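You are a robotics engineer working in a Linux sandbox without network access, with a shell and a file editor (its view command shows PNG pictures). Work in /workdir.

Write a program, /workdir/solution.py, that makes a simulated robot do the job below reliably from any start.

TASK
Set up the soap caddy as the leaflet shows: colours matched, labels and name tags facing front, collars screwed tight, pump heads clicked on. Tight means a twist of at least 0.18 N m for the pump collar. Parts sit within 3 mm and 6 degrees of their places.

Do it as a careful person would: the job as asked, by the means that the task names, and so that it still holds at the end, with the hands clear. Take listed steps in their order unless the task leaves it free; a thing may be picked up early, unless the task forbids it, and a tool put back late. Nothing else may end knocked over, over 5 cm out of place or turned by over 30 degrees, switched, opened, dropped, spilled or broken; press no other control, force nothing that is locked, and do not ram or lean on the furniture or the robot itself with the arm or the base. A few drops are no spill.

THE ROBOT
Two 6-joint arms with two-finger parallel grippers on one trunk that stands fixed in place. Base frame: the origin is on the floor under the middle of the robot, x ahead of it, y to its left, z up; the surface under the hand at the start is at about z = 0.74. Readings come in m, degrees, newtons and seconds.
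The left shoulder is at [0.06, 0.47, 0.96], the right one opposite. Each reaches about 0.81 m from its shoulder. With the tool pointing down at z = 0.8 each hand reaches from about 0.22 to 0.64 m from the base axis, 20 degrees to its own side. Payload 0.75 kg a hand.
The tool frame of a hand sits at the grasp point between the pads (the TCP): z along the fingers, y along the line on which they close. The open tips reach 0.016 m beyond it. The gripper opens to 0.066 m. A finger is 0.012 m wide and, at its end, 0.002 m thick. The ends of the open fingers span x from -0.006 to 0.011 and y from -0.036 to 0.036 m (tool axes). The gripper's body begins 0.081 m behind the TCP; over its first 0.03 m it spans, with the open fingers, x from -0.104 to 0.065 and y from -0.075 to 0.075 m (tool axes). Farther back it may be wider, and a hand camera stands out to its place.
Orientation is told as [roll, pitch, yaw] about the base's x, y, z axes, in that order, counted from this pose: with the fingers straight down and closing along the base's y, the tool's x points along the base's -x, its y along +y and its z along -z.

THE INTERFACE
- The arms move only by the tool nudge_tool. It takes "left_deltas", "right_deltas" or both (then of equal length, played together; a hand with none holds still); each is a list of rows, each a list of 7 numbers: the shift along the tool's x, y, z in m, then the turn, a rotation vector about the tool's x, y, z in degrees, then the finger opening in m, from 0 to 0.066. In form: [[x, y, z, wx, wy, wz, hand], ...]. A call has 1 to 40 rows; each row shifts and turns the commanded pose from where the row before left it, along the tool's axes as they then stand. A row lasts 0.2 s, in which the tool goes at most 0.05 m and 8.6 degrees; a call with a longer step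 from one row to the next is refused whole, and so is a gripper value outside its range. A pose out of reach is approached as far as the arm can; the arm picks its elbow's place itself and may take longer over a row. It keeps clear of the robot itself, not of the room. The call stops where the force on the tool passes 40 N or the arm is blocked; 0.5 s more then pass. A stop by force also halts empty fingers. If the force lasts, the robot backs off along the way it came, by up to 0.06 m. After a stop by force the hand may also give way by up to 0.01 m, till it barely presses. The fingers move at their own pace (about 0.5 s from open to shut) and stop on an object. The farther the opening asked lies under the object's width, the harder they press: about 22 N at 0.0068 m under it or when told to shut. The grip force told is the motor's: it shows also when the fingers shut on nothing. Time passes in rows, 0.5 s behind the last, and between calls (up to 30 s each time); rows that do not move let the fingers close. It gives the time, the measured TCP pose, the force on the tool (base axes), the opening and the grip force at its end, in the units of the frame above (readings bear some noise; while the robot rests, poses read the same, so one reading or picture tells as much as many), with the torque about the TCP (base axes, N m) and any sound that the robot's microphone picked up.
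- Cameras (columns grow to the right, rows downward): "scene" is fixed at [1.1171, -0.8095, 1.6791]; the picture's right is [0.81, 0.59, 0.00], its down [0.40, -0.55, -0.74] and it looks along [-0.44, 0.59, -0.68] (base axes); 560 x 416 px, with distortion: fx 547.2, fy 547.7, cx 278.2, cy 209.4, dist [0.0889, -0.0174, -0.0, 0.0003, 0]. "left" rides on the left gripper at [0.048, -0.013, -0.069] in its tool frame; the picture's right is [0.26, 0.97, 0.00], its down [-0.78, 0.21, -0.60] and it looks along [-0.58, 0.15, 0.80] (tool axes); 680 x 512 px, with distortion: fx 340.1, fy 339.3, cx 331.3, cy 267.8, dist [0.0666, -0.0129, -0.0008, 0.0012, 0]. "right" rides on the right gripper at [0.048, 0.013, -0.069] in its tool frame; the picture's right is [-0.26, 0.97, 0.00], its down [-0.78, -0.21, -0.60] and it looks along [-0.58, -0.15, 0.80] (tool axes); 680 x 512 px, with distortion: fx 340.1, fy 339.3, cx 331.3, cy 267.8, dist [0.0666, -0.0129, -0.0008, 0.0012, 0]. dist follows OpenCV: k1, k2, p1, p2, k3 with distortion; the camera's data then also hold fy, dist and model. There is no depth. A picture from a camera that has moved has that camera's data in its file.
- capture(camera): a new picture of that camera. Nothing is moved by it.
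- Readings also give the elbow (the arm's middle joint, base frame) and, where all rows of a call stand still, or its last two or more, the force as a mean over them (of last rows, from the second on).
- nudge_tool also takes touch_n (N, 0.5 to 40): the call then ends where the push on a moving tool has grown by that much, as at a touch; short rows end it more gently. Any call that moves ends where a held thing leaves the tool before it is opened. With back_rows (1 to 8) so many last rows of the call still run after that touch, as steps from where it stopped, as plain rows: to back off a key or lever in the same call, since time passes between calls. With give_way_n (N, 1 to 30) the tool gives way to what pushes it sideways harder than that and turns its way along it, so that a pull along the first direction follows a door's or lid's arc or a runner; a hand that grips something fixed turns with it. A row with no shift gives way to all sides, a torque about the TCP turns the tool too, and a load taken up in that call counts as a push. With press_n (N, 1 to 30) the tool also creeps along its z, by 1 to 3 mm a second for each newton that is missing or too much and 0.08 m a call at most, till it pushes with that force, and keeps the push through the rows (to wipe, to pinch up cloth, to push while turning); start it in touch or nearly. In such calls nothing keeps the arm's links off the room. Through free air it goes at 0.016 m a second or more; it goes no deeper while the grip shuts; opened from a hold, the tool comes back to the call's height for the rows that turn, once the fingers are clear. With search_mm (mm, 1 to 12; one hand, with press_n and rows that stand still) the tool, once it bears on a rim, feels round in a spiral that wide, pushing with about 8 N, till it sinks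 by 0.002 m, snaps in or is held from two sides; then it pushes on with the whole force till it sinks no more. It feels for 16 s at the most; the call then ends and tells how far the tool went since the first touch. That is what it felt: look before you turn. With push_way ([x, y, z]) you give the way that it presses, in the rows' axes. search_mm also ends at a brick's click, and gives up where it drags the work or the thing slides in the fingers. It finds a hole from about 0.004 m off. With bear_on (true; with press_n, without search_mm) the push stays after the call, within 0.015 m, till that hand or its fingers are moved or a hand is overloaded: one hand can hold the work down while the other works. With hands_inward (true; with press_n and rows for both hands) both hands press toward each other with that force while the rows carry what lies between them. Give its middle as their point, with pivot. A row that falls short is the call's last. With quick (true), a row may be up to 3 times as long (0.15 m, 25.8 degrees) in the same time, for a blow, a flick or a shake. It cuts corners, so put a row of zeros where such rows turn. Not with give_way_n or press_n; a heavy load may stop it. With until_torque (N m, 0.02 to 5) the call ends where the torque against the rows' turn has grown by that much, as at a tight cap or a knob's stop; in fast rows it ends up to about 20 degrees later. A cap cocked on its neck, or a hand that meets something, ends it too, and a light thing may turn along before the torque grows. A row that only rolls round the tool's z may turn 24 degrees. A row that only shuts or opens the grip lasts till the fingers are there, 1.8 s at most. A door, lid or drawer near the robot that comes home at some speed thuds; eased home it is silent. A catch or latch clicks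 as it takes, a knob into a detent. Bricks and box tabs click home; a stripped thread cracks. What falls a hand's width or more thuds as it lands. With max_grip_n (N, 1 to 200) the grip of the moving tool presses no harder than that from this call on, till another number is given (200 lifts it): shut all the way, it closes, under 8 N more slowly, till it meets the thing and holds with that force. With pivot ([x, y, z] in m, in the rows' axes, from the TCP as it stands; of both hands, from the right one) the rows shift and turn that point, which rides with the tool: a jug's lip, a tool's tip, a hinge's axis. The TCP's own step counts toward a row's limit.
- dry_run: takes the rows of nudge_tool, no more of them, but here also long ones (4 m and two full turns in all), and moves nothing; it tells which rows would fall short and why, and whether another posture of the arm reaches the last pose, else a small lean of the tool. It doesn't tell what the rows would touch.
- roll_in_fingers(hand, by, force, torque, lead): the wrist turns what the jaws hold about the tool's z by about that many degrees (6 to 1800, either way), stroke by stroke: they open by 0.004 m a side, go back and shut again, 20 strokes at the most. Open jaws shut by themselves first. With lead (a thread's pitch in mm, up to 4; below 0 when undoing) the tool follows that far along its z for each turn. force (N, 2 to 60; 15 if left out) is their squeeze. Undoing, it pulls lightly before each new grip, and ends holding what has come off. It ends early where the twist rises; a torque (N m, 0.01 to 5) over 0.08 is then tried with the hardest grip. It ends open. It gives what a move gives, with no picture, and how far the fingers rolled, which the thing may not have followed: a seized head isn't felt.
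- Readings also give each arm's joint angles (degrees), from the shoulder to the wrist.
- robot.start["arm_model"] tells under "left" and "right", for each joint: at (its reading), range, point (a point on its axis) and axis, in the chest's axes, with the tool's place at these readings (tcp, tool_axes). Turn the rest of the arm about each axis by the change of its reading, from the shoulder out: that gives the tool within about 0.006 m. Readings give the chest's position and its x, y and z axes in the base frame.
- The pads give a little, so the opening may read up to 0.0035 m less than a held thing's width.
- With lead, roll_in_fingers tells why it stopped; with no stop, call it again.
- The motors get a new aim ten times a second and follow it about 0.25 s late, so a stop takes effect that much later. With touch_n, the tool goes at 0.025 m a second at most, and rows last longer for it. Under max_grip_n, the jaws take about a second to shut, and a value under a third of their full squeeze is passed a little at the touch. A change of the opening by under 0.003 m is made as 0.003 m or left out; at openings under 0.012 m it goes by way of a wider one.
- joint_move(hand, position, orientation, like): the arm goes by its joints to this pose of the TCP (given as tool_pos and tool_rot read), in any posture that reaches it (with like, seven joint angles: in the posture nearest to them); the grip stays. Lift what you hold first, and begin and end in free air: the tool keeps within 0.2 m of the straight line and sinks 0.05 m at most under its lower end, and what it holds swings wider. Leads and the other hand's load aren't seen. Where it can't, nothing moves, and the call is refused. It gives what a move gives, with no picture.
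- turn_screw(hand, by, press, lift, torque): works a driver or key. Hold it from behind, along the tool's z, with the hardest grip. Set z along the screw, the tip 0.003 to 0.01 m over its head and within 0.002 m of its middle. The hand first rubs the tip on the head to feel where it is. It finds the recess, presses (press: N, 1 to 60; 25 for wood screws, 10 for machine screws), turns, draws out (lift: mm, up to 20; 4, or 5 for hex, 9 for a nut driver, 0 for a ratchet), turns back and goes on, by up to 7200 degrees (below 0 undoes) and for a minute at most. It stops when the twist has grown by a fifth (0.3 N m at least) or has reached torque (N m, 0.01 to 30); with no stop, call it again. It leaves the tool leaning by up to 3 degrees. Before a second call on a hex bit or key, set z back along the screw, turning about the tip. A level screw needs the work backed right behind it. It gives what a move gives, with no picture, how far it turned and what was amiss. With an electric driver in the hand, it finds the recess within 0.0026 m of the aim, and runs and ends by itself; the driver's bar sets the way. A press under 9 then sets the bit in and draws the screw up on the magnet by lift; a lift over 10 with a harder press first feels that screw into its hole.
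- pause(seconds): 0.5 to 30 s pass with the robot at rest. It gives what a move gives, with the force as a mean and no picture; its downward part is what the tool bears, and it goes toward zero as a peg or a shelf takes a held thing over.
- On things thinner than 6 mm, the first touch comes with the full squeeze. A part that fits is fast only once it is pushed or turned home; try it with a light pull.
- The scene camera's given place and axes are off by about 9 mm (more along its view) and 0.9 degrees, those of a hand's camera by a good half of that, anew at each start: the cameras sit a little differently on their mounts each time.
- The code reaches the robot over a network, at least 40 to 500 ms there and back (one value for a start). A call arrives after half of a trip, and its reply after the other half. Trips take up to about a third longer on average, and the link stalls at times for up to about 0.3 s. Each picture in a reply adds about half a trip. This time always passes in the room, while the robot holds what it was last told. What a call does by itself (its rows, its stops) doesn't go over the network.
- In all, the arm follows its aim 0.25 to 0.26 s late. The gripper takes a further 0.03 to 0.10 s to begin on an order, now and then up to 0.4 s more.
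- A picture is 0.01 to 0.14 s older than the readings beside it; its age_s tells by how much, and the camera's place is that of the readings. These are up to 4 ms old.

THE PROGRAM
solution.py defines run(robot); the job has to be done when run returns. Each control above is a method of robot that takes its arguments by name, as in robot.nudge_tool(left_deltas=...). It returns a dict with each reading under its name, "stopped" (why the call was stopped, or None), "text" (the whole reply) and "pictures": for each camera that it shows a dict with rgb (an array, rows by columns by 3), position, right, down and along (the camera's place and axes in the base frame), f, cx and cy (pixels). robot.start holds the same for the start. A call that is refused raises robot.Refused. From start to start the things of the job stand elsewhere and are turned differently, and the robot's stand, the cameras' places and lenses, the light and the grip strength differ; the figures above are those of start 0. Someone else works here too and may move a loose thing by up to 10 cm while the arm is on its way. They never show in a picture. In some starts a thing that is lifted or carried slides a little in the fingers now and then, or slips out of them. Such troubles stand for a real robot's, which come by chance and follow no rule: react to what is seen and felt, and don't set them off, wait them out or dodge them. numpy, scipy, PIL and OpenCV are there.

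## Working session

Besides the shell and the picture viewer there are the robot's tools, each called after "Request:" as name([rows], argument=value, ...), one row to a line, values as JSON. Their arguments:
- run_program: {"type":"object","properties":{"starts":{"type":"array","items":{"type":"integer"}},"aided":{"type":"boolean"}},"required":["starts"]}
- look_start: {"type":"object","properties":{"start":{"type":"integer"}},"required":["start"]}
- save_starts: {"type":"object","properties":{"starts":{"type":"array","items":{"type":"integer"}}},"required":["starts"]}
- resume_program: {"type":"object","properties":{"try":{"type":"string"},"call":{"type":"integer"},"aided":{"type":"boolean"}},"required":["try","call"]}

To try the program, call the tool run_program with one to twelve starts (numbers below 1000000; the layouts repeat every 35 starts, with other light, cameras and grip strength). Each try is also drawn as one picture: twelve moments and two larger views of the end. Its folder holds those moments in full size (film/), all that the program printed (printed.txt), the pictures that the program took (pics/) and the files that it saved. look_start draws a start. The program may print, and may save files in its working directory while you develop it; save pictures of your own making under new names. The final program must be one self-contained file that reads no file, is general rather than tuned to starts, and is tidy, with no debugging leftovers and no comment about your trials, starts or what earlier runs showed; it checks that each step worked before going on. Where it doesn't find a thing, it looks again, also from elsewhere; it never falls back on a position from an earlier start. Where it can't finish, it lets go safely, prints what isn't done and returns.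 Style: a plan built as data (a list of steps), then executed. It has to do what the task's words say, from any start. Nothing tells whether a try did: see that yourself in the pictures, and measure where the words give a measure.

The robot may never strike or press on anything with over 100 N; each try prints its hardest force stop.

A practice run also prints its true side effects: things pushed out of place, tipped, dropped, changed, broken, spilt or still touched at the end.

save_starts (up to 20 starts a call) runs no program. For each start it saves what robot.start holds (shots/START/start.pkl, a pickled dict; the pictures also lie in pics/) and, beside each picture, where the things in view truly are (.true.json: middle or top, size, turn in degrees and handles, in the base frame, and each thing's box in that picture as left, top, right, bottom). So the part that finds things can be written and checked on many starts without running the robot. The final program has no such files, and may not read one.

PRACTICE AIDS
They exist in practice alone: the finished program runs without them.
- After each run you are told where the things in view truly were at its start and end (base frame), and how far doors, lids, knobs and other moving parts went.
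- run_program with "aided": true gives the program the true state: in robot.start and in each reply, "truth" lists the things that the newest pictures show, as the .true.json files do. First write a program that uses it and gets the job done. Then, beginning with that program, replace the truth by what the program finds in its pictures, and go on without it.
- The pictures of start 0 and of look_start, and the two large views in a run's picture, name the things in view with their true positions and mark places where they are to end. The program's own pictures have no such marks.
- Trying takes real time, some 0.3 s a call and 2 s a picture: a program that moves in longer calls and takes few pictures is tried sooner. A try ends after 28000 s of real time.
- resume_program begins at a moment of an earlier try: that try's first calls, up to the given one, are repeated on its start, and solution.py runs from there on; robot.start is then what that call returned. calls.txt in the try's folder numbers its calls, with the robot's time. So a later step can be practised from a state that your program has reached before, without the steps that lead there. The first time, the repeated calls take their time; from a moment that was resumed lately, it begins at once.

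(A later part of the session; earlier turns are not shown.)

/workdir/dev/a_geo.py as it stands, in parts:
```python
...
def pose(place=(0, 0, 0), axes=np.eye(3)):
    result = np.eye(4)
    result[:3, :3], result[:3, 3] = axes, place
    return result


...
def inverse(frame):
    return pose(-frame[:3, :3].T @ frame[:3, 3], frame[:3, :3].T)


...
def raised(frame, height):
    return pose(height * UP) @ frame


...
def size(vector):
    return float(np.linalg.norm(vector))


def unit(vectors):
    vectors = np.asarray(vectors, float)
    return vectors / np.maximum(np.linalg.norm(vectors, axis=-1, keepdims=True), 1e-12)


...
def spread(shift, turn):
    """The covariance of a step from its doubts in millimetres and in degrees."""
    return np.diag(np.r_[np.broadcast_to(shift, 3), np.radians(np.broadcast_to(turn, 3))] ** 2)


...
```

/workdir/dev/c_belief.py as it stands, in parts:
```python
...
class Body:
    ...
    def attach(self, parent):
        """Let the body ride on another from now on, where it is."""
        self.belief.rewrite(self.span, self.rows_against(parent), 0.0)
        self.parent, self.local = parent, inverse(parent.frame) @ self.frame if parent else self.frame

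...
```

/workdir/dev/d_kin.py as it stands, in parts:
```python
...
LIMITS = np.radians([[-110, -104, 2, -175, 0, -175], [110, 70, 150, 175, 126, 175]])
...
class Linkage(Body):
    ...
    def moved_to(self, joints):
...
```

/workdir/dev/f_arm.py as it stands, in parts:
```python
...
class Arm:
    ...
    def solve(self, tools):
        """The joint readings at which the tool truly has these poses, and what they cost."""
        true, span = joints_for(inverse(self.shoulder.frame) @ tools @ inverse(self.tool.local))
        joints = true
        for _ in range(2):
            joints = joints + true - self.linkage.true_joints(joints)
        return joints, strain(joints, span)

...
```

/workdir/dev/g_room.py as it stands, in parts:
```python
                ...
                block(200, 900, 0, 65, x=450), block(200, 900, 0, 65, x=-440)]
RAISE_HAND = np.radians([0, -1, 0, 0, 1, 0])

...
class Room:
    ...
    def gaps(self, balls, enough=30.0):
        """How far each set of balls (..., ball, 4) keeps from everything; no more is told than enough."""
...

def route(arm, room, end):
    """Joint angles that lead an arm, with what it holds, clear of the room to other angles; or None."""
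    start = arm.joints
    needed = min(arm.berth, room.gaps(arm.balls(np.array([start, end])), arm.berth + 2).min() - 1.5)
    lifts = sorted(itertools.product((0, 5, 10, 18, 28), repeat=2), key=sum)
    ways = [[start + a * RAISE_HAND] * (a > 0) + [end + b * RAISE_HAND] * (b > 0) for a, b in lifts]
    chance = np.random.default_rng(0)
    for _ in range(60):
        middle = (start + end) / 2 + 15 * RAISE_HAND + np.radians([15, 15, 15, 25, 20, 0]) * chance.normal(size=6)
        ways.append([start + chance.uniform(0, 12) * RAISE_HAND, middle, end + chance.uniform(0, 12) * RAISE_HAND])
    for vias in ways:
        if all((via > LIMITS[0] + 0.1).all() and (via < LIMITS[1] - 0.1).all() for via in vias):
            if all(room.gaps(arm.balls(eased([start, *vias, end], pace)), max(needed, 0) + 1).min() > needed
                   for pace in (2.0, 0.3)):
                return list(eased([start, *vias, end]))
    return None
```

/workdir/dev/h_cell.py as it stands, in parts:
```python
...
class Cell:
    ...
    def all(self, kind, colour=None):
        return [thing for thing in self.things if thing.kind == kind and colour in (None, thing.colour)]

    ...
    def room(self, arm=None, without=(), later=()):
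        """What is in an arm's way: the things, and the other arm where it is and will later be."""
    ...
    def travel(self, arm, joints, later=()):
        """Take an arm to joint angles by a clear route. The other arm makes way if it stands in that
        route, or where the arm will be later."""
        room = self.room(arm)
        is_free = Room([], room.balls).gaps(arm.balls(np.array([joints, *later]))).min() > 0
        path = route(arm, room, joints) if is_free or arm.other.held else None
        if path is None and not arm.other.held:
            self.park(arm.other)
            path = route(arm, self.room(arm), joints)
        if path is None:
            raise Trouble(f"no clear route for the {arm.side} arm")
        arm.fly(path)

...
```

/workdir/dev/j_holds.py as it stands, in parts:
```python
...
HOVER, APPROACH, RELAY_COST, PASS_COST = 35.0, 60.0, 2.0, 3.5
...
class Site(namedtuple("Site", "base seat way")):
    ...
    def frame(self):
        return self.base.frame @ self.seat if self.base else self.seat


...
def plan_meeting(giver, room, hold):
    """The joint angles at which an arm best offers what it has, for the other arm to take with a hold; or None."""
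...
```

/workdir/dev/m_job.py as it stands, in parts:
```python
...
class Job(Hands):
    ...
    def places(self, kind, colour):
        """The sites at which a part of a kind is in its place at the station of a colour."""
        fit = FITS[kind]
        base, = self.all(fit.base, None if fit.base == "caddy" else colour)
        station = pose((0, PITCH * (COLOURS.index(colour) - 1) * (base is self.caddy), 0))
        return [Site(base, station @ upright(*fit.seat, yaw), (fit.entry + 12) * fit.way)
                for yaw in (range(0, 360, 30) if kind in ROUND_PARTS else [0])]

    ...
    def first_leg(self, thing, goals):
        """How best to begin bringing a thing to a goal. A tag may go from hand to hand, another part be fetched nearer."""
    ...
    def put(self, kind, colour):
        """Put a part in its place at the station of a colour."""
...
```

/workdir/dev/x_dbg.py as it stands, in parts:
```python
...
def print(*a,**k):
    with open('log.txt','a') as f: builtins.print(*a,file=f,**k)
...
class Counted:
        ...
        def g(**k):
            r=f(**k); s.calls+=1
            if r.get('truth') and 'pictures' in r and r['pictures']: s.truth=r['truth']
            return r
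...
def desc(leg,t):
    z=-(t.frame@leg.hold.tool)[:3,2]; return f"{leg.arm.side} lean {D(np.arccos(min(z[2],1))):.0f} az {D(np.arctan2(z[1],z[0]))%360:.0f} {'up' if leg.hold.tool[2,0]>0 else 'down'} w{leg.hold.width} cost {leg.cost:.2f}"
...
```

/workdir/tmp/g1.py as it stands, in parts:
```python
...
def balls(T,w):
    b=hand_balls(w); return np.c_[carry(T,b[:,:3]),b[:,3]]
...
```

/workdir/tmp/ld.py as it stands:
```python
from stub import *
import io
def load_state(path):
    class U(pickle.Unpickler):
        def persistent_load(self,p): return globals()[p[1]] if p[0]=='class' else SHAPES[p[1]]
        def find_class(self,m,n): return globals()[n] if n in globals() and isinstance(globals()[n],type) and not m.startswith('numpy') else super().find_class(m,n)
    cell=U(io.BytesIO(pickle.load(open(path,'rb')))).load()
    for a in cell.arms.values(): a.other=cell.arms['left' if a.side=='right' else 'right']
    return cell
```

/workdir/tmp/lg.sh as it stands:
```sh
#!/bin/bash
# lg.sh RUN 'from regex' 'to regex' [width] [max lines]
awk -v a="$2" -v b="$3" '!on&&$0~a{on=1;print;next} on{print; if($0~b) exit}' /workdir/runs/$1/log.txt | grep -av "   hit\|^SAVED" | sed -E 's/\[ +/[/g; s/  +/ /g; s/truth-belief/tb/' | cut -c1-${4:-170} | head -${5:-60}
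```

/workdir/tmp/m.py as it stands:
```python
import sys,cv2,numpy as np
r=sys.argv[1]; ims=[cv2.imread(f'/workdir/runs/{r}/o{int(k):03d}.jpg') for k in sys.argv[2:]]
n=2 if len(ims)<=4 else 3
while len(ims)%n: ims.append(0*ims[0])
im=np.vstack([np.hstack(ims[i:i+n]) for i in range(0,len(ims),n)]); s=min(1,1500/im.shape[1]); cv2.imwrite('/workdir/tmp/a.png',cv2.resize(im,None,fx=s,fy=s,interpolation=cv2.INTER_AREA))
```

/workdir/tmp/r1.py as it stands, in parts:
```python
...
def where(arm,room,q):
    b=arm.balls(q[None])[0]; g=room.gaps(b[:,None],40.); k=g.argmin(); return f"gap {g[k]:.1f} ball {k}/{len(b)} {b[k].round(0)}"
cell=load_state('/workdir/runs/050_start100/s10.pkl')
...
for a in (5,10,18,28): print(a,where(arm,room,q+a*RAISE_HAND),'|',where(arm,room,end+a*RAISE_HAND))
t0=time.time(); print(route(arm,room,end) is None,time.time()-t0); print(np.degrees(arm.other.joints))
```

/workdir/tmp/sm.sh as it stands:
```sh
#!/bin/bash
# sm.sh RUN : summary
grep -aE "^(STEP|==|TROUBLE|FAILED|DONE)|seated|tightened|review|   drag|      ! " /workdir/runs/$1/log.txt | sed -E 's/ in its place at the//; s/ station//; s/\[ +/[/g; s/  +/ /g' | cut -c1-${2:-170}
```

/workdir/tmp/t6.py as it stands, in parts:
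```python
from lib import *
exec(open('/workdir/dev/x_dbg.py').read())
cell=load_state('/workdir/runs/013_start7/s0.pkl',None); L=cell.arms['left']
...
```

```bash
cd /workdir; cat > tmp/r2.py <<'E'
from ld import *
import time
def where(arm,room,q):
    b=arm.balls(q[None])[0]; g=room.gaps(b[:,None],40.); k=g.argmin(); return f"gap {g[k]:.1f} ball {k}/{len(b)} {b[k].round(0)}"
cell=load_state('/workdir/runs/050_start57/s5.pkl')
t=cell.all('tag','purple')[0]; goals=cell.places('tag','purple'); leg=cell.first_leg(t,goals); print(desc(leg,t)); arm=leg.arm
t.attach(None); T=t.frame@leg.hold.tool
def go(arm,q): arm.joints=q; arm.linkage.moved_to(q)
go(arm,arm.solve(raised(T,28))[0]); arm.width=3; arm.held=t; arm.hold=leg.hold; t.put(arm.tool,inverse(leg.hold.tool),spread(0,0))
hold=leg.passes[0]; q=plan_meeting(arm,cell.room(),hold); go(arm,q); print(np.degrees(q),t.frame[:3,3])
o=arm.other; room=cell.room(o); way=-APPROACH*(t.frame@hold.tool)[:3,2]; end=o.solve(pose(way)@t.frame@hold.tool)[0]
print(np.degrees(o.joints),where(o,room,o.joints),o.berth); print(np.degrees(end),where(o,room,end))
for s in np.linspace(0,1,11): print(round(s,1),where(o,room,o.joints+s*(end-o.joints)))
t0=time.time(); print(route(o,room,end) is None,time.time()-t0)
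E
cd tmp; python3 r2.py
```

```text
r18u:3.7
[ 43.059  34.223  67.464  32.154  37.623 117.594] [-25.38  -98.101 203.206]
[-49.483  37.728  66.788   7.708  74.249 -56.796] gap 6.5 ball 31/83 [-19. -54. 275.  34.] 12.825149641021138
[-18.164  45.681  81.268 -99.2    85.157 141.509] gap 40.0 ball 0/83 [-323.  283.  318.   58.]
0.0 gap 6.5 ball 31/83 [-19. -54. 275.  34.]
0.1 gap -16.3 ball 31/83 [-13. -64. 243.  34.]
0.2 gap -28.8 ball 31/83 [-15. -74. 221.  34.]
0.3 gap -36.0 ball 31/83 [-20. -83. 213.  34.]
0.4 gap -42.4 ball 31/83 [-25. -85. 219.  34.]
0.5 gap -35.6 ball 31/83 [-27. -79. 237.  34.]
0.6 gap -7.7 ball 31/83 [-25. -60. 260.  34.]
0.7 gap 31.7 ball 31/83 [-22. -28. 284.  34.]
0.8 gap 27.5 ball 59/83 [-39. -57. 181.   8.]
0.9 gap 15.7 ball 35/83 [-25. -65. 200.   2.]
1.0 gap 40.0 ball 0/83 [-323.  283.  318.   58.]
True 0.180159330368042
```

```bash
cd /workdir; tmp/sm.sh 050_start54 150 | sed -n '/STEP 12/,$p' | grep -v "^STEP.*collar\|seated" | head -50; tmp/lg.sh 050_start54 '^STEP 12' '^TROUBLE' 200 20
```

```text
STEP 12 put a pump into the teal bottle call 366 t 784.9 cpu 190
== pump left lean 48 az 240 down w13.2 cost 1.49 [-53.03 -106.56 15.38] passes 0
STEP 13 put a pump into the orange bottle call 392 t 835.0 cpu 194
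== pump left lean 37 az 90 down w13.2 cost 0.82 [-52.75 -33.67 15.49] passes 0
TROUBLE put a pump into the orange bottle : the pump is not where it was 394
 review pump
== pump left lean 36 az 90 down w13.2 cost 0.82 [-52.75 -33.6 15.42] passes 0
STEP 14 put a pump into the purple bottle call 424 t 886.3 cpu 200
== pump left lean 24 az 269 down w13.2 cost 0.44 [-52.62 38.25 15.44] passes 0
== collar left lean 36 az 75 down w31.0 cost 1.38 [-52.65 -105.99 123.79] passes 0
 tightened True -8 [0.02 0.03 -0.03 -0.01 0.02 0.02 0.01 -0.01 -0. -0. 0. -0.05 0.01 -0.03 -0.05 -0.04 -0.01 0.01 0.08 0.03 0.15 0.29] [-0.11 -0.11 10
== collar left lean 30 az 90 down w31.0 cost 0.51 [-50.89 -33.63 123.97] passes 0
 tightened True -6 [-0.06 0.03 -0.01 -0.02 -0.03 -0.04 0.1 0.07 -0.06 -0.01 -0.02 0.04 -0.02 0.04 -0. -0.04 0.03 -0.01 0.04 0.07 0.13 0.3 ] [-0.46 -0.
== collar left lean 12 az 285 up w31.0 cost 0.16 [-51.21 37.96 124.27] passes 0
 tightened True -7 [0.06 0.04 -0. 0.06 0.04 0.02 0.03 0.02 -0.01 0.01 -0.04 -0.03 -0.01 -0.01 -0.01 -0.01 -0.07 0.02 0.14 0.23 0.4 ] [0.01 -0.01 108. 
STEP 21 slide the purple lock clip on call 712 t 1472.3 cpu 236
== purple clip right lean 36 az 212 down w25.5 cost 10.86 [-50.53 -33.68 131.91] passes 0
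== purple clip left lean 36 az 180 down w21.8 cost 0.90 [-50.8 37.58 132.21] passes 0
STEP 22 slide the orange lock clip on call 775 t 1569.4 cpu 247
== orange clip right lean 36 az 212 down w25.5 cost 6.77 [-51.24 -32.81 131.77] passes 0
STEP 23 slide the teal lock clip on call 806 t 1613.8 cpu 251
== teal clip right lean 30 az 180 down w21.8 cost 0.52 [-51.76 -105.89 131.81] passes 0
STEP 24 see that the teal lock clip sits right call 833 t 1648.3 cpu 254
STEP 25 click a head onto the teal bottle call 836 t 1651.3 cpu 255
== head left lean 36 az 150 down w23.6 cost 1.53 [-51.53 -106.24 145.18] passes 0
TROUBLE click a head onto the teal bottle : the head is not where it was 838
 review head
== head left lean 6 az 129 down w23.6 cost 5.48 [40. 310. 4.] passes 0
== head left lean 18 az 135 down w23.6 cost 4.92 [60. 89.31 0. ] passes 0
== head left lean 24 az 165 down w23.6 cost 3.44 [60. 89.07 0. ] passes 0
== head left lean 42 az 105 down w23.6 cost 1.02 [-50.98 -105.97 145.01] passes 0
 ! 1827.9 ['stopped (right hand): the force on the tool passed its limit at 41 N (the readings are from after the stop); the commanded pose is now the
TROUBLE click a head onto the teal bottle : the right arm was held up: stopped (right hand): the force on the tool passed its limit at 41 N (the readi
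 ! 1845.8 ['stopped (right hand): the force on the tool passed its limit at 42 N (the readings are from after the stop); the commanded pose is now the
TROUBLE click a head onto the teal bottle : the right arm was held up: stopped (right hand): the force on the tool passed its limit at 42 N (the readi
STEP 26 see that the orange lock clip sits right call 991 t 1865.2 cpu 268
STEP 27 click a head onto the orange bottle call 994 t 1870.3 cpu 269
== head left lean 30 az 125 down w23.6 cost 0.51 [-50.83 -33.66 144.96] passes 0
 ! 1912.4 ['heard: snap']
STEP 28 see that the purple lock clip sits right call 1030 t 1916.4 cpu 273
STEP 29 click a head onto the purple bottle call 1033 t 1919.6 cpu 274
== head left lean 18 az 151 down w23.6 cost 0.19 [-50.65 38.46 145.26] passes 0
 ! 1957.2 ['heard: snap']
STEP 30 see that the teal bottle's head faces front call 1064 t 1961.1 cpu 278
 ! 1982.4 ['stopped (right hand): the force on the tool passed its limit at 40 N (the readings are from after the stop); the commanded pose is now the
TROUBLE see that the teal bottle's head faces front : the right arm was held up: stopped (right hand): the force on the tool passed its limit at 40 N 
 ! 1999.9 ['stopped (right hand): the force on the tool passed its limit at 40 N (the readings are from after the stop); the commanded pose is now the
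TROUBLE see that the teal bottle's head faces front : the right arm was held up: stopped (right hand): the force on the tool passed its limit at 40 N 
 ! 2015.5 ['stopped (right hand): the force on the tool passed its limit at 40 N (the readings are from after the stop); the commanded pose is now the
TROUBLE see that the teal bottle's head faces front : the right arm was held up: stopped (right hand): the force on the tool passed its limit at 40 N 
STEP 12 put a pump into the teal bottle call 366 t 784.9 cpu 190
== pump left lean 48 az 240 down w13.2 cost 1.49 [-53.03 -106.56 15.38] passes 0
 look 129 sighted tool [0.32 0.16 -0.06 -0.04 -0.17 0.1 ] l pump:0.46 0.2s
 look 130 sighted tool [0.04 0.27 -0.32 0.08 -0. 0. ] l pump:0.41 0.3s
 look 131 grasp tool [-0.02 0.15 0.04 0.04 0.01 0. ] l pump:0.42 collar:0.06 0.4s
 look 132 held [0.76, 0.72, 0.68] [1.52 -1.46 -1.07 0.32 0.3 -0.61]
 look 133 held [0.8, 0.72, 0.72] [2.42 -0.7 -2.09 0.08 0.75 -0.35]
 look 134 line_up tool [-0.08 -0.11 0.24 -0.08 0.05 0.02] l pump:0.78 0.1s
 own [-3.6 -1.54 115.14 0.02 0.4 -0.33] [2.32 -0.64 -2.04 0.09 0.66 -0.29] tb [0.85 -1.11 -1. ]
 look 135 line_up tool [0.03 -0.17 -0.21 -0.03 -0.03 0.02] r caddy:0.84 pump:0.54 0.3s
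 obs [-3.21 -4.96 114.24 -1.13 0.26 -0.14] [0.88 -1.85 0.83 0.24 -0.34 -0.77] tb [0.59 0.9 -0.12]
 look 136 held [0.9, 0.86, 0.82] [0.78 -0.42 -0.05 -0.07 -0.16 -0.28]
 home [0.23 0.7 -0.16 0.44 -0.35 0.15] t=830.6 F=[-3.3 4.4 6. ] M=[-0.15 0. 0.06] w=11.4/32.8
 look 137 sighted tool [0.18 0.02 0.46 -0.18 0.03 0.13] l 0.1s
 seated [-0.22 -0.04 0.03 -0.11 -0.23 0. ] tb [-0.47 0.08 -0.24] 392 
STEP 13 put a pump into the orange bottle call 392 t 835.0 cpu 194
== pump left lean 37 az 90 down w13.2 cost 0.82 [-52.75 -33.67 15.49] passes 0
 look 138 sighted tool [0.33 0.46 -0.16 0.06 -0.1 -0.1 ] l pump:0.20 caddy:0.68 0.5s
TROUBLE put a pump into the orange bottle : the pump is not where it was 394
```

```bash
cd /workdir; tmp/lg.sh 050_start54 '^STEP 25' '^STEP 26' 190 75 | grep -v "own \|obs \|held"; for r in runs/050_*; do grep -aE "^TROUBLE" $r/log.txt | sed -E 's/.* : //; s/ [0-9]+$//' | cut -c1-60 | sed "s/^/${r#runs/050_} /"; done | sort | uniq -c
```

```text
STEP 25 click a head onto the teal bottle call 836 t 1651.3 cpu 255
 look 251 sighted tool [0.52 -0.16 -0.79 -0.03 -0.2 0.05] l head:0.00 0.1s
TROUBLE click a head onto the teal bottle : the head is not where it was 838
 review head
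 look 252 locate tool [1. 0.16 0.16 -0. -0.27 -0.05] l head:0.00 0.1s
 look 253 locate tool [0.58 0.61 -0.65 -0.12 -0.07 0.08] l head:0.00 0.1s
 look 254 survey tool [-0.51 -0.25 -0.46 0.02 0.14 -0.11] l tray:0.92 leaflet:1.00 rack:0.46 caddy:0.80 0.2s
 look 255 survey tool [0.76 0.41 -1.09 0.11 -0.22 -0.11] l tray:1.00 0.1s
 look 256 survey tool [-0.06 -1.35 1.09 -0.07 -0.13 -0.32] l tray:0.98 tray:1.00 caddy:0.78 0.2s
 look 260 sighted tool [0.4 0.19 -0.57 0.08 -0.14 -0.13] l caddy:0.64 0.1s
 look 261 sighted tool [0.18 -0.08 0.03 -0.04 -0.03 0.07] l 0.1s
 look 262 grasp tool [0.17 -0.03 0.34 -0.01 -0.04 0. ] l 0.1s
 look 265 sighted tool [0.14 -0.22 -0.06 -0.07 0.02 0.07] l caddy:0.52 0.1s
 look 266 sighted tool [0.53 -0.61 0.25 -0.15 -0.09 0.08] l 0.1s
 look 267 sighted tool [0.32 0.08 0.06 0.01 -0.05 0.02] l 0.1s
 look 268 grasp tool [-0.2 -0.32 0. -0.04 0.06 -0.02] l 0.1s
 look 271 sighted tool [-0.64 0.35 0.67 0.09 0.19 -0. ] l caddy:0.85 0.1s
 look 272 sighted tool [0.16 -0.24 0.04 -0.1 -0.03 0.01] l 0.1s
 look 273 sighted tool [-0.15 -0.07 0.17 0. 0.03 0. ] l caddy:0.57 0.1s
 look 274 grasp tool [-0.3 -0.26 0.18 -0.06 0.09 0.05] l caddy:0.64 0.1s
 look 277 sighted tool [-0.3 0.4 -0.09 0.15 0.06 -0.06] l caddy:0.87 0.1s
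 look 278 sighted tool [0.05 0.45 -0.43 0.1 0.05 0.11] l caddy:0.73 0.2s
 look 279 sighted tool [0.14 0.04 0.39 0.03 -0.05 -0.03] l caddy:0.31 0.1s
 look 280 grasp tool [0.11 0.09 0.15 0.04 -0.06 -0.03] l caddy:0.05 0.1s
 look 283 line_up tool [-0.13 -0.02 -0.45 -0.02 0.06 0.01] l head:0.79 0.2s
 look 284 line_up tool [0.1 0.01 -0.04 0. 0.07 -0.15] r caddy:0.85 head:0.84 0.3s
 reach [0.28 -0.25 15.9 -0.18 -0.11 -0.23]
 press 3 [-0.79 0.2 6.32 0.08 0.14 -0.23] t=1795.4 F=[0.9 -0.4 4.8] M=[-0.07 -0.11 0.03] w=23.9/33.2 TRUE c(0,1,1d) c(1,0,-1d) c(1,0,-3d) h(-0,0,-1d)
 press 6 [-0.49 0.17 4.82 0.15 0.08 -0.02] t=1796.4 F=[0.6 -2.2 11.8] M=[0.03 0.03 0. ] w=23.9/33.0 TRUE c(0,1,1d) c(1,0,-1d) c(1,0,-3d) h(-0,0,0d)
 press 9 [-0.51 0.4 3.52 0.3 0.1 -0.18] t=1797.4 F=[1.1 -0.6 15.2] M=[-0.17 -0.02 0. ] w=23.9/33.5 TRUE c(0,1,1d) c(1,0,-1d) c(1,0,-3d) h(-0,0,0d)
 press 12 [-1.01 0.73 -0.38 0.5 0.44 0.05] t=1798.5 F=[-1. 0.1 17.8] M=[-0.26 -0.18 -0.02] w=23.9/33.6 TRUE c(0,0,1d) c(1,0,-1d) c(1,0,-3d) h(-1,0,0d)
 home [-0.8 0.3 -0.2 -0.58 0.43 0.41] t=1798.5 F=[-1. 0.1 17.8] M=[-0.26 -0.18 -0.02] w=23.9/33.6
 look 286 sighted tool [-0.53 0.06 -0.04 0.01 0.15 -0.05] l 0.2s
 seated [-0.32 0.08 -0.03 -0.3 -0.37 -0.02] tb [-0.91 0.14 0.65] 940 TRUE c(0,1,1d) c(1,0,-1d) c(1,0,-3d) h(-0,0,0d)
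 look 287 sighted tool [-0.19 0.41 0.08 0.18 0.17 -0.28] r caddy:0.80 0.3s
 click 4 [-0.57 -0.5 -1.23 -0.46 -0. -0.03] t=1822.6 F=[2.7 0.4 12.5] M=[-0.07 0.11 0.04] w=0.0/25.5
 click 8 [0.18 0.09 -0.59 -0.2 -0.13 -0.06] t=1823.5 F=[1.6 2.5 14.9] M=[0.05 0. 0.01] w=0.0/25.9
 click 12 [0.53 0.81 -0.28 -0.13 -0.29 -0.13] t=1824.3 F=[1.1 1.9 17.4] M=[0.08 -0.08 -0.03] w=0.0/25.7
 click 16 [0.88 1.22 0.03 -0.11 -0.45 -0.19] t=1825.1 F=[0.1 -0.1 23.9] M=[0.16 -0.1 -0.03] w=0.0/26.1
 click 20 [1.07 1.54 0.27 0.01 -0.49 -0.22] t=1826.0 F=[5.1 4.3 30.9] M=[0.12 0.05 -0.02] w=0.0/26.1
 click 24 [1.19 1.85 0.45 0.01 -0.55 -0.13] t=1826.8 F=[2.7 1.6 38.2] M=[0.19 -0.13 -0.03] w=0.0/26.0
 ! 1827.9 ['stopped (right hand): the force on the tool passed its limit at 41 N (the readings are from after the stop); the commanded pose is now the measured one']
 look 288 sighted tool [-0.05 0.25 0.11 0.12 0.08 -0.16] r caddy:0.79 0.3s
 click 4 [0.54 -0.89 -0.9 -0.14 -0.24 -0.22] t=1840.5 F=[-4.7 -4.5 9.7] M=[0.1 -0.08 -0.05] w=0.0/0.1
 click 8 [0.27 -0.96 -0.6 -0.18 -0.19 -0.2 ] t=1841.3 F=[-3.8 -3.4 18.6] M=[0.13 -0.01 0.01] w=0.0/0.1
 click 12 [1.03 -0.25 -0.16 0.01 -0.45 -0.32] t=1842.2 F=[-1.4 -0.8 18.9] M=[0.07 -0.1 -0.03] w=0.0/0.0
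 click 16 [1.18 0.08 0.05 0.03 -0.54 -0.43] t=1843.0 F=[0.5 1.1 25.2] M=[0.11 -0.02 -0.03] w=0.0/0.2
 click 20 [1.08 0.28 0.35 0.03 -0.51 -0.45] t=1843.8 F=[1. 0.3 32.5] M=[0.18 -0.08 -0.08] w=0.0/0.0
 click 24 [1.19 0.49 0.45 -0. -0.64 -0.41] t=1844.7 F=[4.4 3. 37.3] M=[0.06 -0.01 0.04] w=0.0/0.0
 ! 1845.8 ['stopped (right hand): the force on the tool passed its limit at 42 N (the readings are from after the stop); the commanded pose is now the measured one']
 look 289 sighted tool [-0.08 0.04 0.13 0.05 0.07 -0.14] r caddy:0.79 0.3s
 click 4 [0.23 0.2 -1.19 -0.14 -0.03 -0.02] t=1857.5 F=[6.2 4.8 4.7] M=[-0.04 0.04 -0.01] w=0.0/0.1
 click 8 [0.6 0.63 -1.18 -0.03 -0.05 -0.13] t=1858.3 F=[3.4 2.4 9.1] M=[0.07 -0.12 -0.02] w=0.0/0.0
 click 12 [2.25 1.65 -0.94 0.08 -0.32 -0.14] t=1859.2 F=[6.6 5. 11.9] M=[0.04 0.04 -0.01] w=0.0/0.0
 click 16 [2.75 2.84 -0.69 0.39 -0.4 -0.06] t=1860.0 F=[1.6 0.9 15.6] M=[0.19 -0.12 -0.07] w=0.0/0.1
 click 20 [3.31 3.59 -0.36 0.54 -0.55 -0.14] t=1860.8 F=[1.4 0.1 21. ] M=[0.16 -0.2 -0.05] w=0.0/0.0
      4 start100 no clear route for the right arm
      1 start100 the purple tag is not where it was
      1 start100 the teal tag is not where it was
      1 start103 the orange clip is not where it was
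      1 start103 the teal tag cannot be passed from hand to hand
      1 start40 the head does not click on
      3 start40 the right arm was held up: stopped (right hand): the force o
      2 start43 no clear route for the left arm
      1 start43 the orange bottle is not where it was
      1 start43 the teal bottle is not where it was
      1 start45 the purple bottle is not where it was
      1 start45 the teal clip is not where it was
      1 start54 the head is not where it was
      1 start54 the pump is not where it was
      6 start54 the right arm was held up: stopped (right hand): the force o
      4 start57 no clear route for the left arm
      1 start58 no clear route for the right arm
      1 start58 the purple bottle is not where it was
      2 start63 the purple bottle does not go into its place
      2 start63 the purple bottle is not where it was
      1 start66 the pump does not go into its place
      1 start66 the pump slipped out of the fingers
      1 start66 the teal bottle is not where it was
      1 start66 the teal bottle slipped out of the fingers
      6 start87 the right arm was held up: stopped (right hand): the force o
```

```bash
cd /workdir; n=$(grep -a -A3 "^STEP 25" runs/050_start54/log.txt | grep -a look | head -1 | awk '{print $2}'); python3 tmp/m.py 050_start54 129 138 139 $n $((n+1)) $((n+2))
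```

```text
(no output)
```

View /workdir/tmp/a.png

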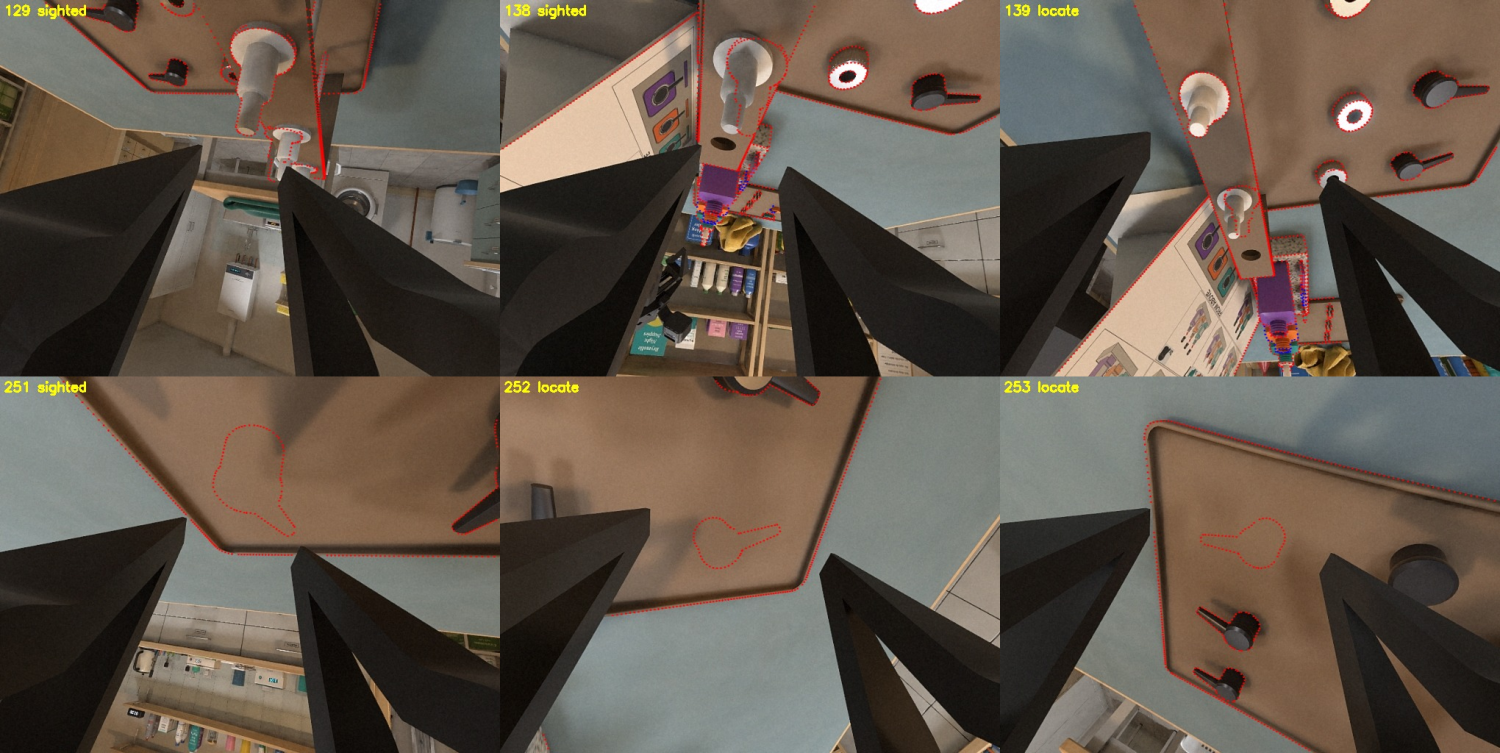

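```bash
cd /workdir; tmp/lg.sh 050_start103 '^STEP 22' '^STEP 23' 210 40; tmp/lg.sh 050_start54 '^STEP 22' '^STEP 23' 210 40 | grep -v "look"; tmp/lg.sh 050_start54 '^STEP 21' '^STEP 22' 210 60 | grep -v "look"
```

```text
STEP 22 slide the orange lock clip on call 826 t 1732.3 cpu 252
== orange clip right lean 42 az 212 down w25.5 cost 7.29 [-51.33 3.27 132.26] passes 0
 look 253 sighted tool [0.29 -0.4 -0.05 0.15 0.02 -0.2 ] r 0.1s
 look 254 sighted tool [0.24 0.01 0.09 0.1 -0.03 -0.12] r 0.1s
 look 255 grasp tool [0.15 -0.14 -0.09 0.05 -0.01 -0.1 ] r 0.1s
 look 256 held [0.71, 0.78, 0.75] [-1.62 -0.72 -0.02 0.64 0.99 0.73]
 look 257 held [0.83, 0.79, 0.78] [-1.66 -0.7 -0.33 0.66 0.35 0.9 ]
 look 258 line_up tool [-0.28 0.07 0.34 -0.02 0.06 -0.05] r teal bottle:0.06 orange bottle:0.41 purple bottle:0.33 orange clip:0.88 0.7s
 own [24.49 1.67 1.33 -0.02 0.02 -0.38] [-1.67 -0.74 -0.15 0.93 0.3 1.1 ] tb [-2.07 -1.32 0.43]
 look 259 line_up tool [0.3 -0.22 0.02 -0.01 -0.09 -0.05] l caddy:0.88 orange bottle:0.35 orange clip:1.00 0.6s
 obs [23.1 0.82 1.18 -0.45 0.27 -0.65] [-0.37 -0.69 -1.14 1.27 0.72 1.13] tb [0.46 -0.56 0.57]
 mouth [13.97 -0.64 0.21 -0.07 0.06 -0.09]
 midway [7.68 -1.52 0.06 -0.05 0.05 0.1 ]
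 slid [0.97 0.09 1. -0.2 -0.16 0.18] t=1772.1 F=[-2.3 -3. 1. ] M=[-0.1 0.02 0.01] w=25.2/32.8
 look 260 held [0.53, 0.72, 0.72] [-3.97 -1.43 3. 4.8 2.66 -0.28]
 home [6.26 2.3 0.16 -4.19 -0.51 -1.23] t=1772.1 F=[-2.3 -3. 1. ] M=[-0.1 0.02 0.01] w=25.2/32.8
 look 261 held [0.78, 0.78, 0.74] [-3.46 -1.3 2.13 2.81 2.84 -0.35]
 look 262 line_up tool [-0.17 0.37 0.39 0.07 -0.04 0.01] r teal bottle:0.25 orange clip:0.82 0.6s
 own [21.06 2.99 -0.18 -0.16 0.07 0.45] [-2.83 -1.15 1. 2.89 2.91 -0.31] tb [-3.67 -1.7 0.72]
 look 263 line_up tool [-0.04 -0.17 -0.01 0. 0.01 -0.03] l caddy:0.87 orange bottle:0.48 orange clip:0.96 0.3s
 obs [18.36 1.39 0.3 -0.8 0.52 -0.27] [-0.94 -0.94 -1.55 3.62 3.62 0.03] tb [-0.99 -0.06 -0.72]
 mouth [15.14 0.64 1.32 0. 0.09 0.12]
 midway [6.55 -0.73 1.37 -0.04 0.18 -0.03]
 slid [0.74 0.2 2.56 0.08 -0.03 -0.02] t=1787.8 F=[4.2 4.3 -0.4] M=[-0.03 0.03 -0.04] w=25.2/33.2
 look 264 held [0.5, 0.52, 0.49] [-3.12 -1.23 1.49 4.98 3.52 -0.48]
 home [4.09 1.74 1.78 -0.93 -0.75 -0.73] t=1787.8 F=[4.2 4.3 -0.4] M=[-0.03 0.03 -0.04] w=25.2/33.2
 look 265 held [0.79, 0.78, 0.73] [-2.82 -1.13 0.73 3.56 3.3 -0.19]
 look 266 line_up tool [0.11 0.21 0.13 0.15 0.03 -0.07] r pump:0.28 teal bottle:0.27 orange bottle:0.48 purple bottle:0.39 collar:0.27 orange clip:0.68 0.5s
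 own [22.68 2.19 -0.17 0.25 -0.15 0.41] [-2.21 -0.98 -0.31 3.3 3.38 -0.22] tb [-2.23 -0.88 -0.37]
 look 267 line_up tool [0.21 0.01 -0.07 0.01 -0. 0.01] l caddy:0.90 orange bottle:0.11 orange clip:1.00 0.5s
 obs [21.15 1.25 -0.42 0.14 0.1 -0.08] [-0.77 -0.9 -1.42 3.61 3.64 0.15] tb [-0.69 0.11 -0.11]
 mouth [15.79 -1.14 1.28 -0. 0.12 -0.22]
 midway [5.59 1.56 1.4 -0.06 0.22 0.02]
 slid [0.76 -0.21 1.83 0.04 -0.33 0.05] t=1804.2 F=[4.7 4.2 -1.6] M=[-0.07 0.02 -0.01] w=25.2/33.1
 look 268 held [0.49, 0.49, 0.45] [-1.07 -0.93 -1.46 3.58 2.61 -0.19]
 home [0.62 0.01 2.25 0.41 -1.31 0.36] t=1804.2 F=[4.7 4.2 -1.6] M=[-0.07 0.02 -0.01] w=25.2/33.1
 look 269 sighted tool [0.24 -0.26 -0.29 0.08 0.11 -0.16] r teal bottle:0.15 0.6s
 seated [4.18 -1.17 0. 0. 0.01 1.25] tb [0.2 -0.45 -0.64] 881 TRUE c(5,-1,0d) c(0,0,0d)
STEP 23 slide the teal lock clip on call 882 t 1809.6 cpu 263
STEP 22 slide the orange lock clip on call 775 t 1569.4 cpu 247
== orange clip right lean 36 az 212 down w25.5 cost 6.77 [-51.24 -32.81 131.77] passes 0
 own [24.55 2.12 -0.16 0.06 0.37 -0.22] [-1.73 -0.42 0.72 1.14 1.14 2.86] tb [-2.07 -0.73 0.32]
 obs [24. 1.71 0.55 -0.03 -0.02 -0.41] [-1.61 -0.45 -0.25 1.52 0.93 2.88] tb [-1.52 -0.36 -0.4 ]
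 mouth [14.94 0.45 3.12 -0.32 -0.13 0.16]
 midway [8.43 -0.44 1.15 -0.29 0.11 0.01]
 slid [0.44 -0.71 1.13 0.24 0.12 -0.25] t=1609.3 F=[-4. -4.9 1.3] M=[0.1 -0.05 -0.01] w=25.5/32.4
 home [0.95 -0.65 0.11 0.26 0.09 -0.32] t=1609.3 F=[-4. -4.9 1.3] M=[0.1 -0.05 -0.01] w=25.5/32.4
 seated [0.54 -0.51 -0.01 -0. 0. -0.57] tb [-1.22 -0.02 0.11] 805 TRUE c(1,0,-1d) c(1,0,-3d)
STEP 23 slide the teal lock clip on call 806 t 1613.8 cpu 251
STEP 21 slide the purple lock clip on call 712 t 1472.3 cpu 236
== purple clip right lean 36 az 212 down w25.5 cost 10.86 [-50.53 -33.68 131.91] passes 0
 own [25.74 0.07 0.88 0. 0.25 0.19] [-3.87 -0.37 0.53 -1.06 0.16 -1.43] tb [-3.83 -0.1 1.28]
 obs [24.13 -0.89 1.9 -0.2 0.17 -0.02] [-2.91 -0.38 -1.41 -0.77 0.14 -1.39] tb [-2.02 0.83 0.25]
 mouth [14.46 -0.12 3.22 0.17 0.21 -0.28]
 midway [7.44 -1.31 2.02 -0.03 -0.03 0. ]
 slid [0.51 -0.4 2.37 -0.06 -0.1 0.12] t=1517.0 F=[-1.9 -3.6 0. ] M=[-0.07 -0.01 -0.03] w=25.1/32.9
 home [0.89 -1.03 1.76 -0.83 0.78 1.54] t=1517.0 F=[-1.9 -3.6 0. ] M=[-0.07 -0.01 -0.03] w=25.1/32.9
 seated [0.81 0.58 -0. -0. 0. -0.09] tb [-1.69 0.19 0.16] 743 TRUE c(1,1,-1d)
== purple clip left lean 36 az 180 down w21.8 cost 0.90 [-50.8 37.58 132.21] passes 0
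 own [27.26 -3.69 3.54 -0.46 -0.27 -0.15] [1.47 0.04 0.73 -0.16 1.32 0.34] tb [-1.91 -0.53 0.31]
 obs [27.13 -3.63 3.76 -0.42 -0.01 0.03] [1.43 0.08 0.5 -0.3 1.59 0.22] tb [-1.99 -0.58 0.18]
 mouth [14.81 -0.17 1.71 0.04 0.14 -0.02]
 midway [7.24 1.32 0.46 0.26 0.18 0.22]
 slid [1.35 0.4 2.71 -0. -0.33 0.13] t=1564.8 F=[-2.6 3.3 1.3] M=[-0.03 0.04 -0.02] w=20.9/33.3
 home [0.57 -0.58 3.54 -0.45 7.6 -0.25] t=1564.8 F=[-2.6 3.3 1.3] M=[-0.03 0.04 -0.02] w=20.9/33.3
 seated [0.39 0.47 -0. 0. 0. -2.21] tb [-0.99 -0.71 0.02] 774 TRUE c(1,0,-3d)
STEP 22 slide the orange lock clip on call 775 t 1569.4 cpu 247
```

```bash
cd /workdir; rm -rf dev_bak3; cp -r dev dev_bak3; python3 - <<'E'
import re
def sub(f,a,b,n=1):
    p='/workdir/dev/'+f; s=open(p).read(); assert s.count(a)>=1,(f,a); s=s.replace(a,b) if n==0 else s.replace(a,b,n); open(p,'w').write(s)
# ---- routes
s=open('dev/g_room.py').read(); i=s.index('def route(arm')
s=s[:i]+'''def grown_way(start, end, is_clear):
    """Waypoints from a tree of clear legs that is grown at random from either end; or None."""
    chance, trees = np.random.default_rng(0), ([[start]], [[end]])
    for turn in range(800):
        tree, other = trees[::1 - turn % 2 * 2]
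        aim = start + chance.uniform() * (end - start) + 8 * RAISE_HAND + WANDERING * chance.normal(size=6)
        branch = min(tree, key=lambda branch: size((branch[-1] - aim) / WANDERING))
        branch = branch + [branch[-1] + chance.uniform(0.05, 0.7) * unit(aim - branch[-1])]
        if is_clear(branch[-2:]):
            tree.append(branch)
            rest = min(other, key=lambda rest: size((rest[-1] - branch[-1]) / WANDERING))
            if is_clear([branch[-1], rest[-1]]):
                return (branch + rest[::-1])[::1 - turn % 2 * 2]
    return None


def shortened(way, is_clear):
    """The way without the waypoints that it can do without."""
    if len(way) < 3:
        return way
    farthest = next((k for k in range(len(way) - 1, 1, -1) if is_clear([way[0], way[k]])), 1)
    return way[:1] + shortened(way[farthest:], is_clear)


def route(arm, room, end):
    """Joint angles that lead an arm, with what it holds, clear of the room to other angles; or None.
    Only near its ends may the route come as close to things as the ends do."""
    start = arm.joints
    at_ends = room.gaps(arm.balls(np.array([start, end])), arm.berth + 2) - 1.5
    lifted = [[start] + [start + a * RAISE_HAND] * (a > 0) + [end + b * RAISE_HAND] * (b > 0) + [end]
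              for a, b in sorted(itertools.product((0, 5, 10, 18, 28), repeat=2), key=sum)]
    for berth, widening in ((arm.berth, 40.0), (arm.berth / 2, 0.0)):
        def is_clear(way):
            return all((via > LIMITS[0] + 0.03).all() and (via < LIMITS[1] - 0.03).all() for via in way[1:]) and all(
                (room.gaps(arm.balls(rows), berth + 1)
                 > np.minimum((at_ends + widening * cdist(rows, [start, end], "chebyshev")).min(1), berth)).all()
                for rows in (eased(way, pace) for pace in (2.0, 0.3)))

        way = next(filter(is_clear, lifted), None) or grown_way(start, end, is_clear)
        if way:
            return list(eased(shortened(way, is_clear)))
    return None
'''
s=s.replace("RAISE_HAND = np.radians([0, -1, 0, 0, 1, 0])","RAISE_HAND, WANDERING = np.radians([0, -1, 0, 0, 1, 0]), np.radians([15, 15, 15, 30, 25, 35])")
open('dev/g_room.py','w').write(s)
sub('h_cell.py',"gaps(arm.balls(np.array([joints, *later]))).min() > 0","gaps(arm.balls(np.array([joints, *later]))).min() > 10")
E
cd tmp; sed -i 's/print(route(arm,room,end) is None,time.time()-t0)/p=route(arm,room,end); print(len(p),room.gaps(arm.balls(np.array(p))).round(0),time.time()-t0)/' r1.py; sed -i 's/print(route(o,room,end) is None,time.time()-t0)/p=route(o,room,end); print(len(p),room.gaps(o.balls(np.array(p))).round(0),time.time()-t0)/' r2.py; python3 r1.py | tail -3; python3 r2.py | tail -2
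```

```text
28 gap 14.0 ball 143/271 [-247. -220.  284.    2.] | gap 40.0 ball 0/271 [-389. -550.  370.   58.]
27 [30. 30. 30. 21. 17. 17. 17. 19. 21. 23. 18. 16. 17. 19. 22. 24. 25. 26. 29. 30. 30. 30. 30. 30. 26. 20. 16.] 0.33293962478637695
[ -28.524   25.111   85.052  -14.887   63.076 -127.423]
1.0 gap 40.0 ball 0/83 [-323.  283.  318.   58.]
35 [ 7. 10. 12. 14. 14. 14. 15. 15. 16. 18. 22. 28. 30. 30. 30. 30. 30. 30. 30. 30. 30. 30. 30. 30. 30. 30. 30. 30. 30. 26. 19. 23. 30. 30. 30.] 0.8915398120880127
```

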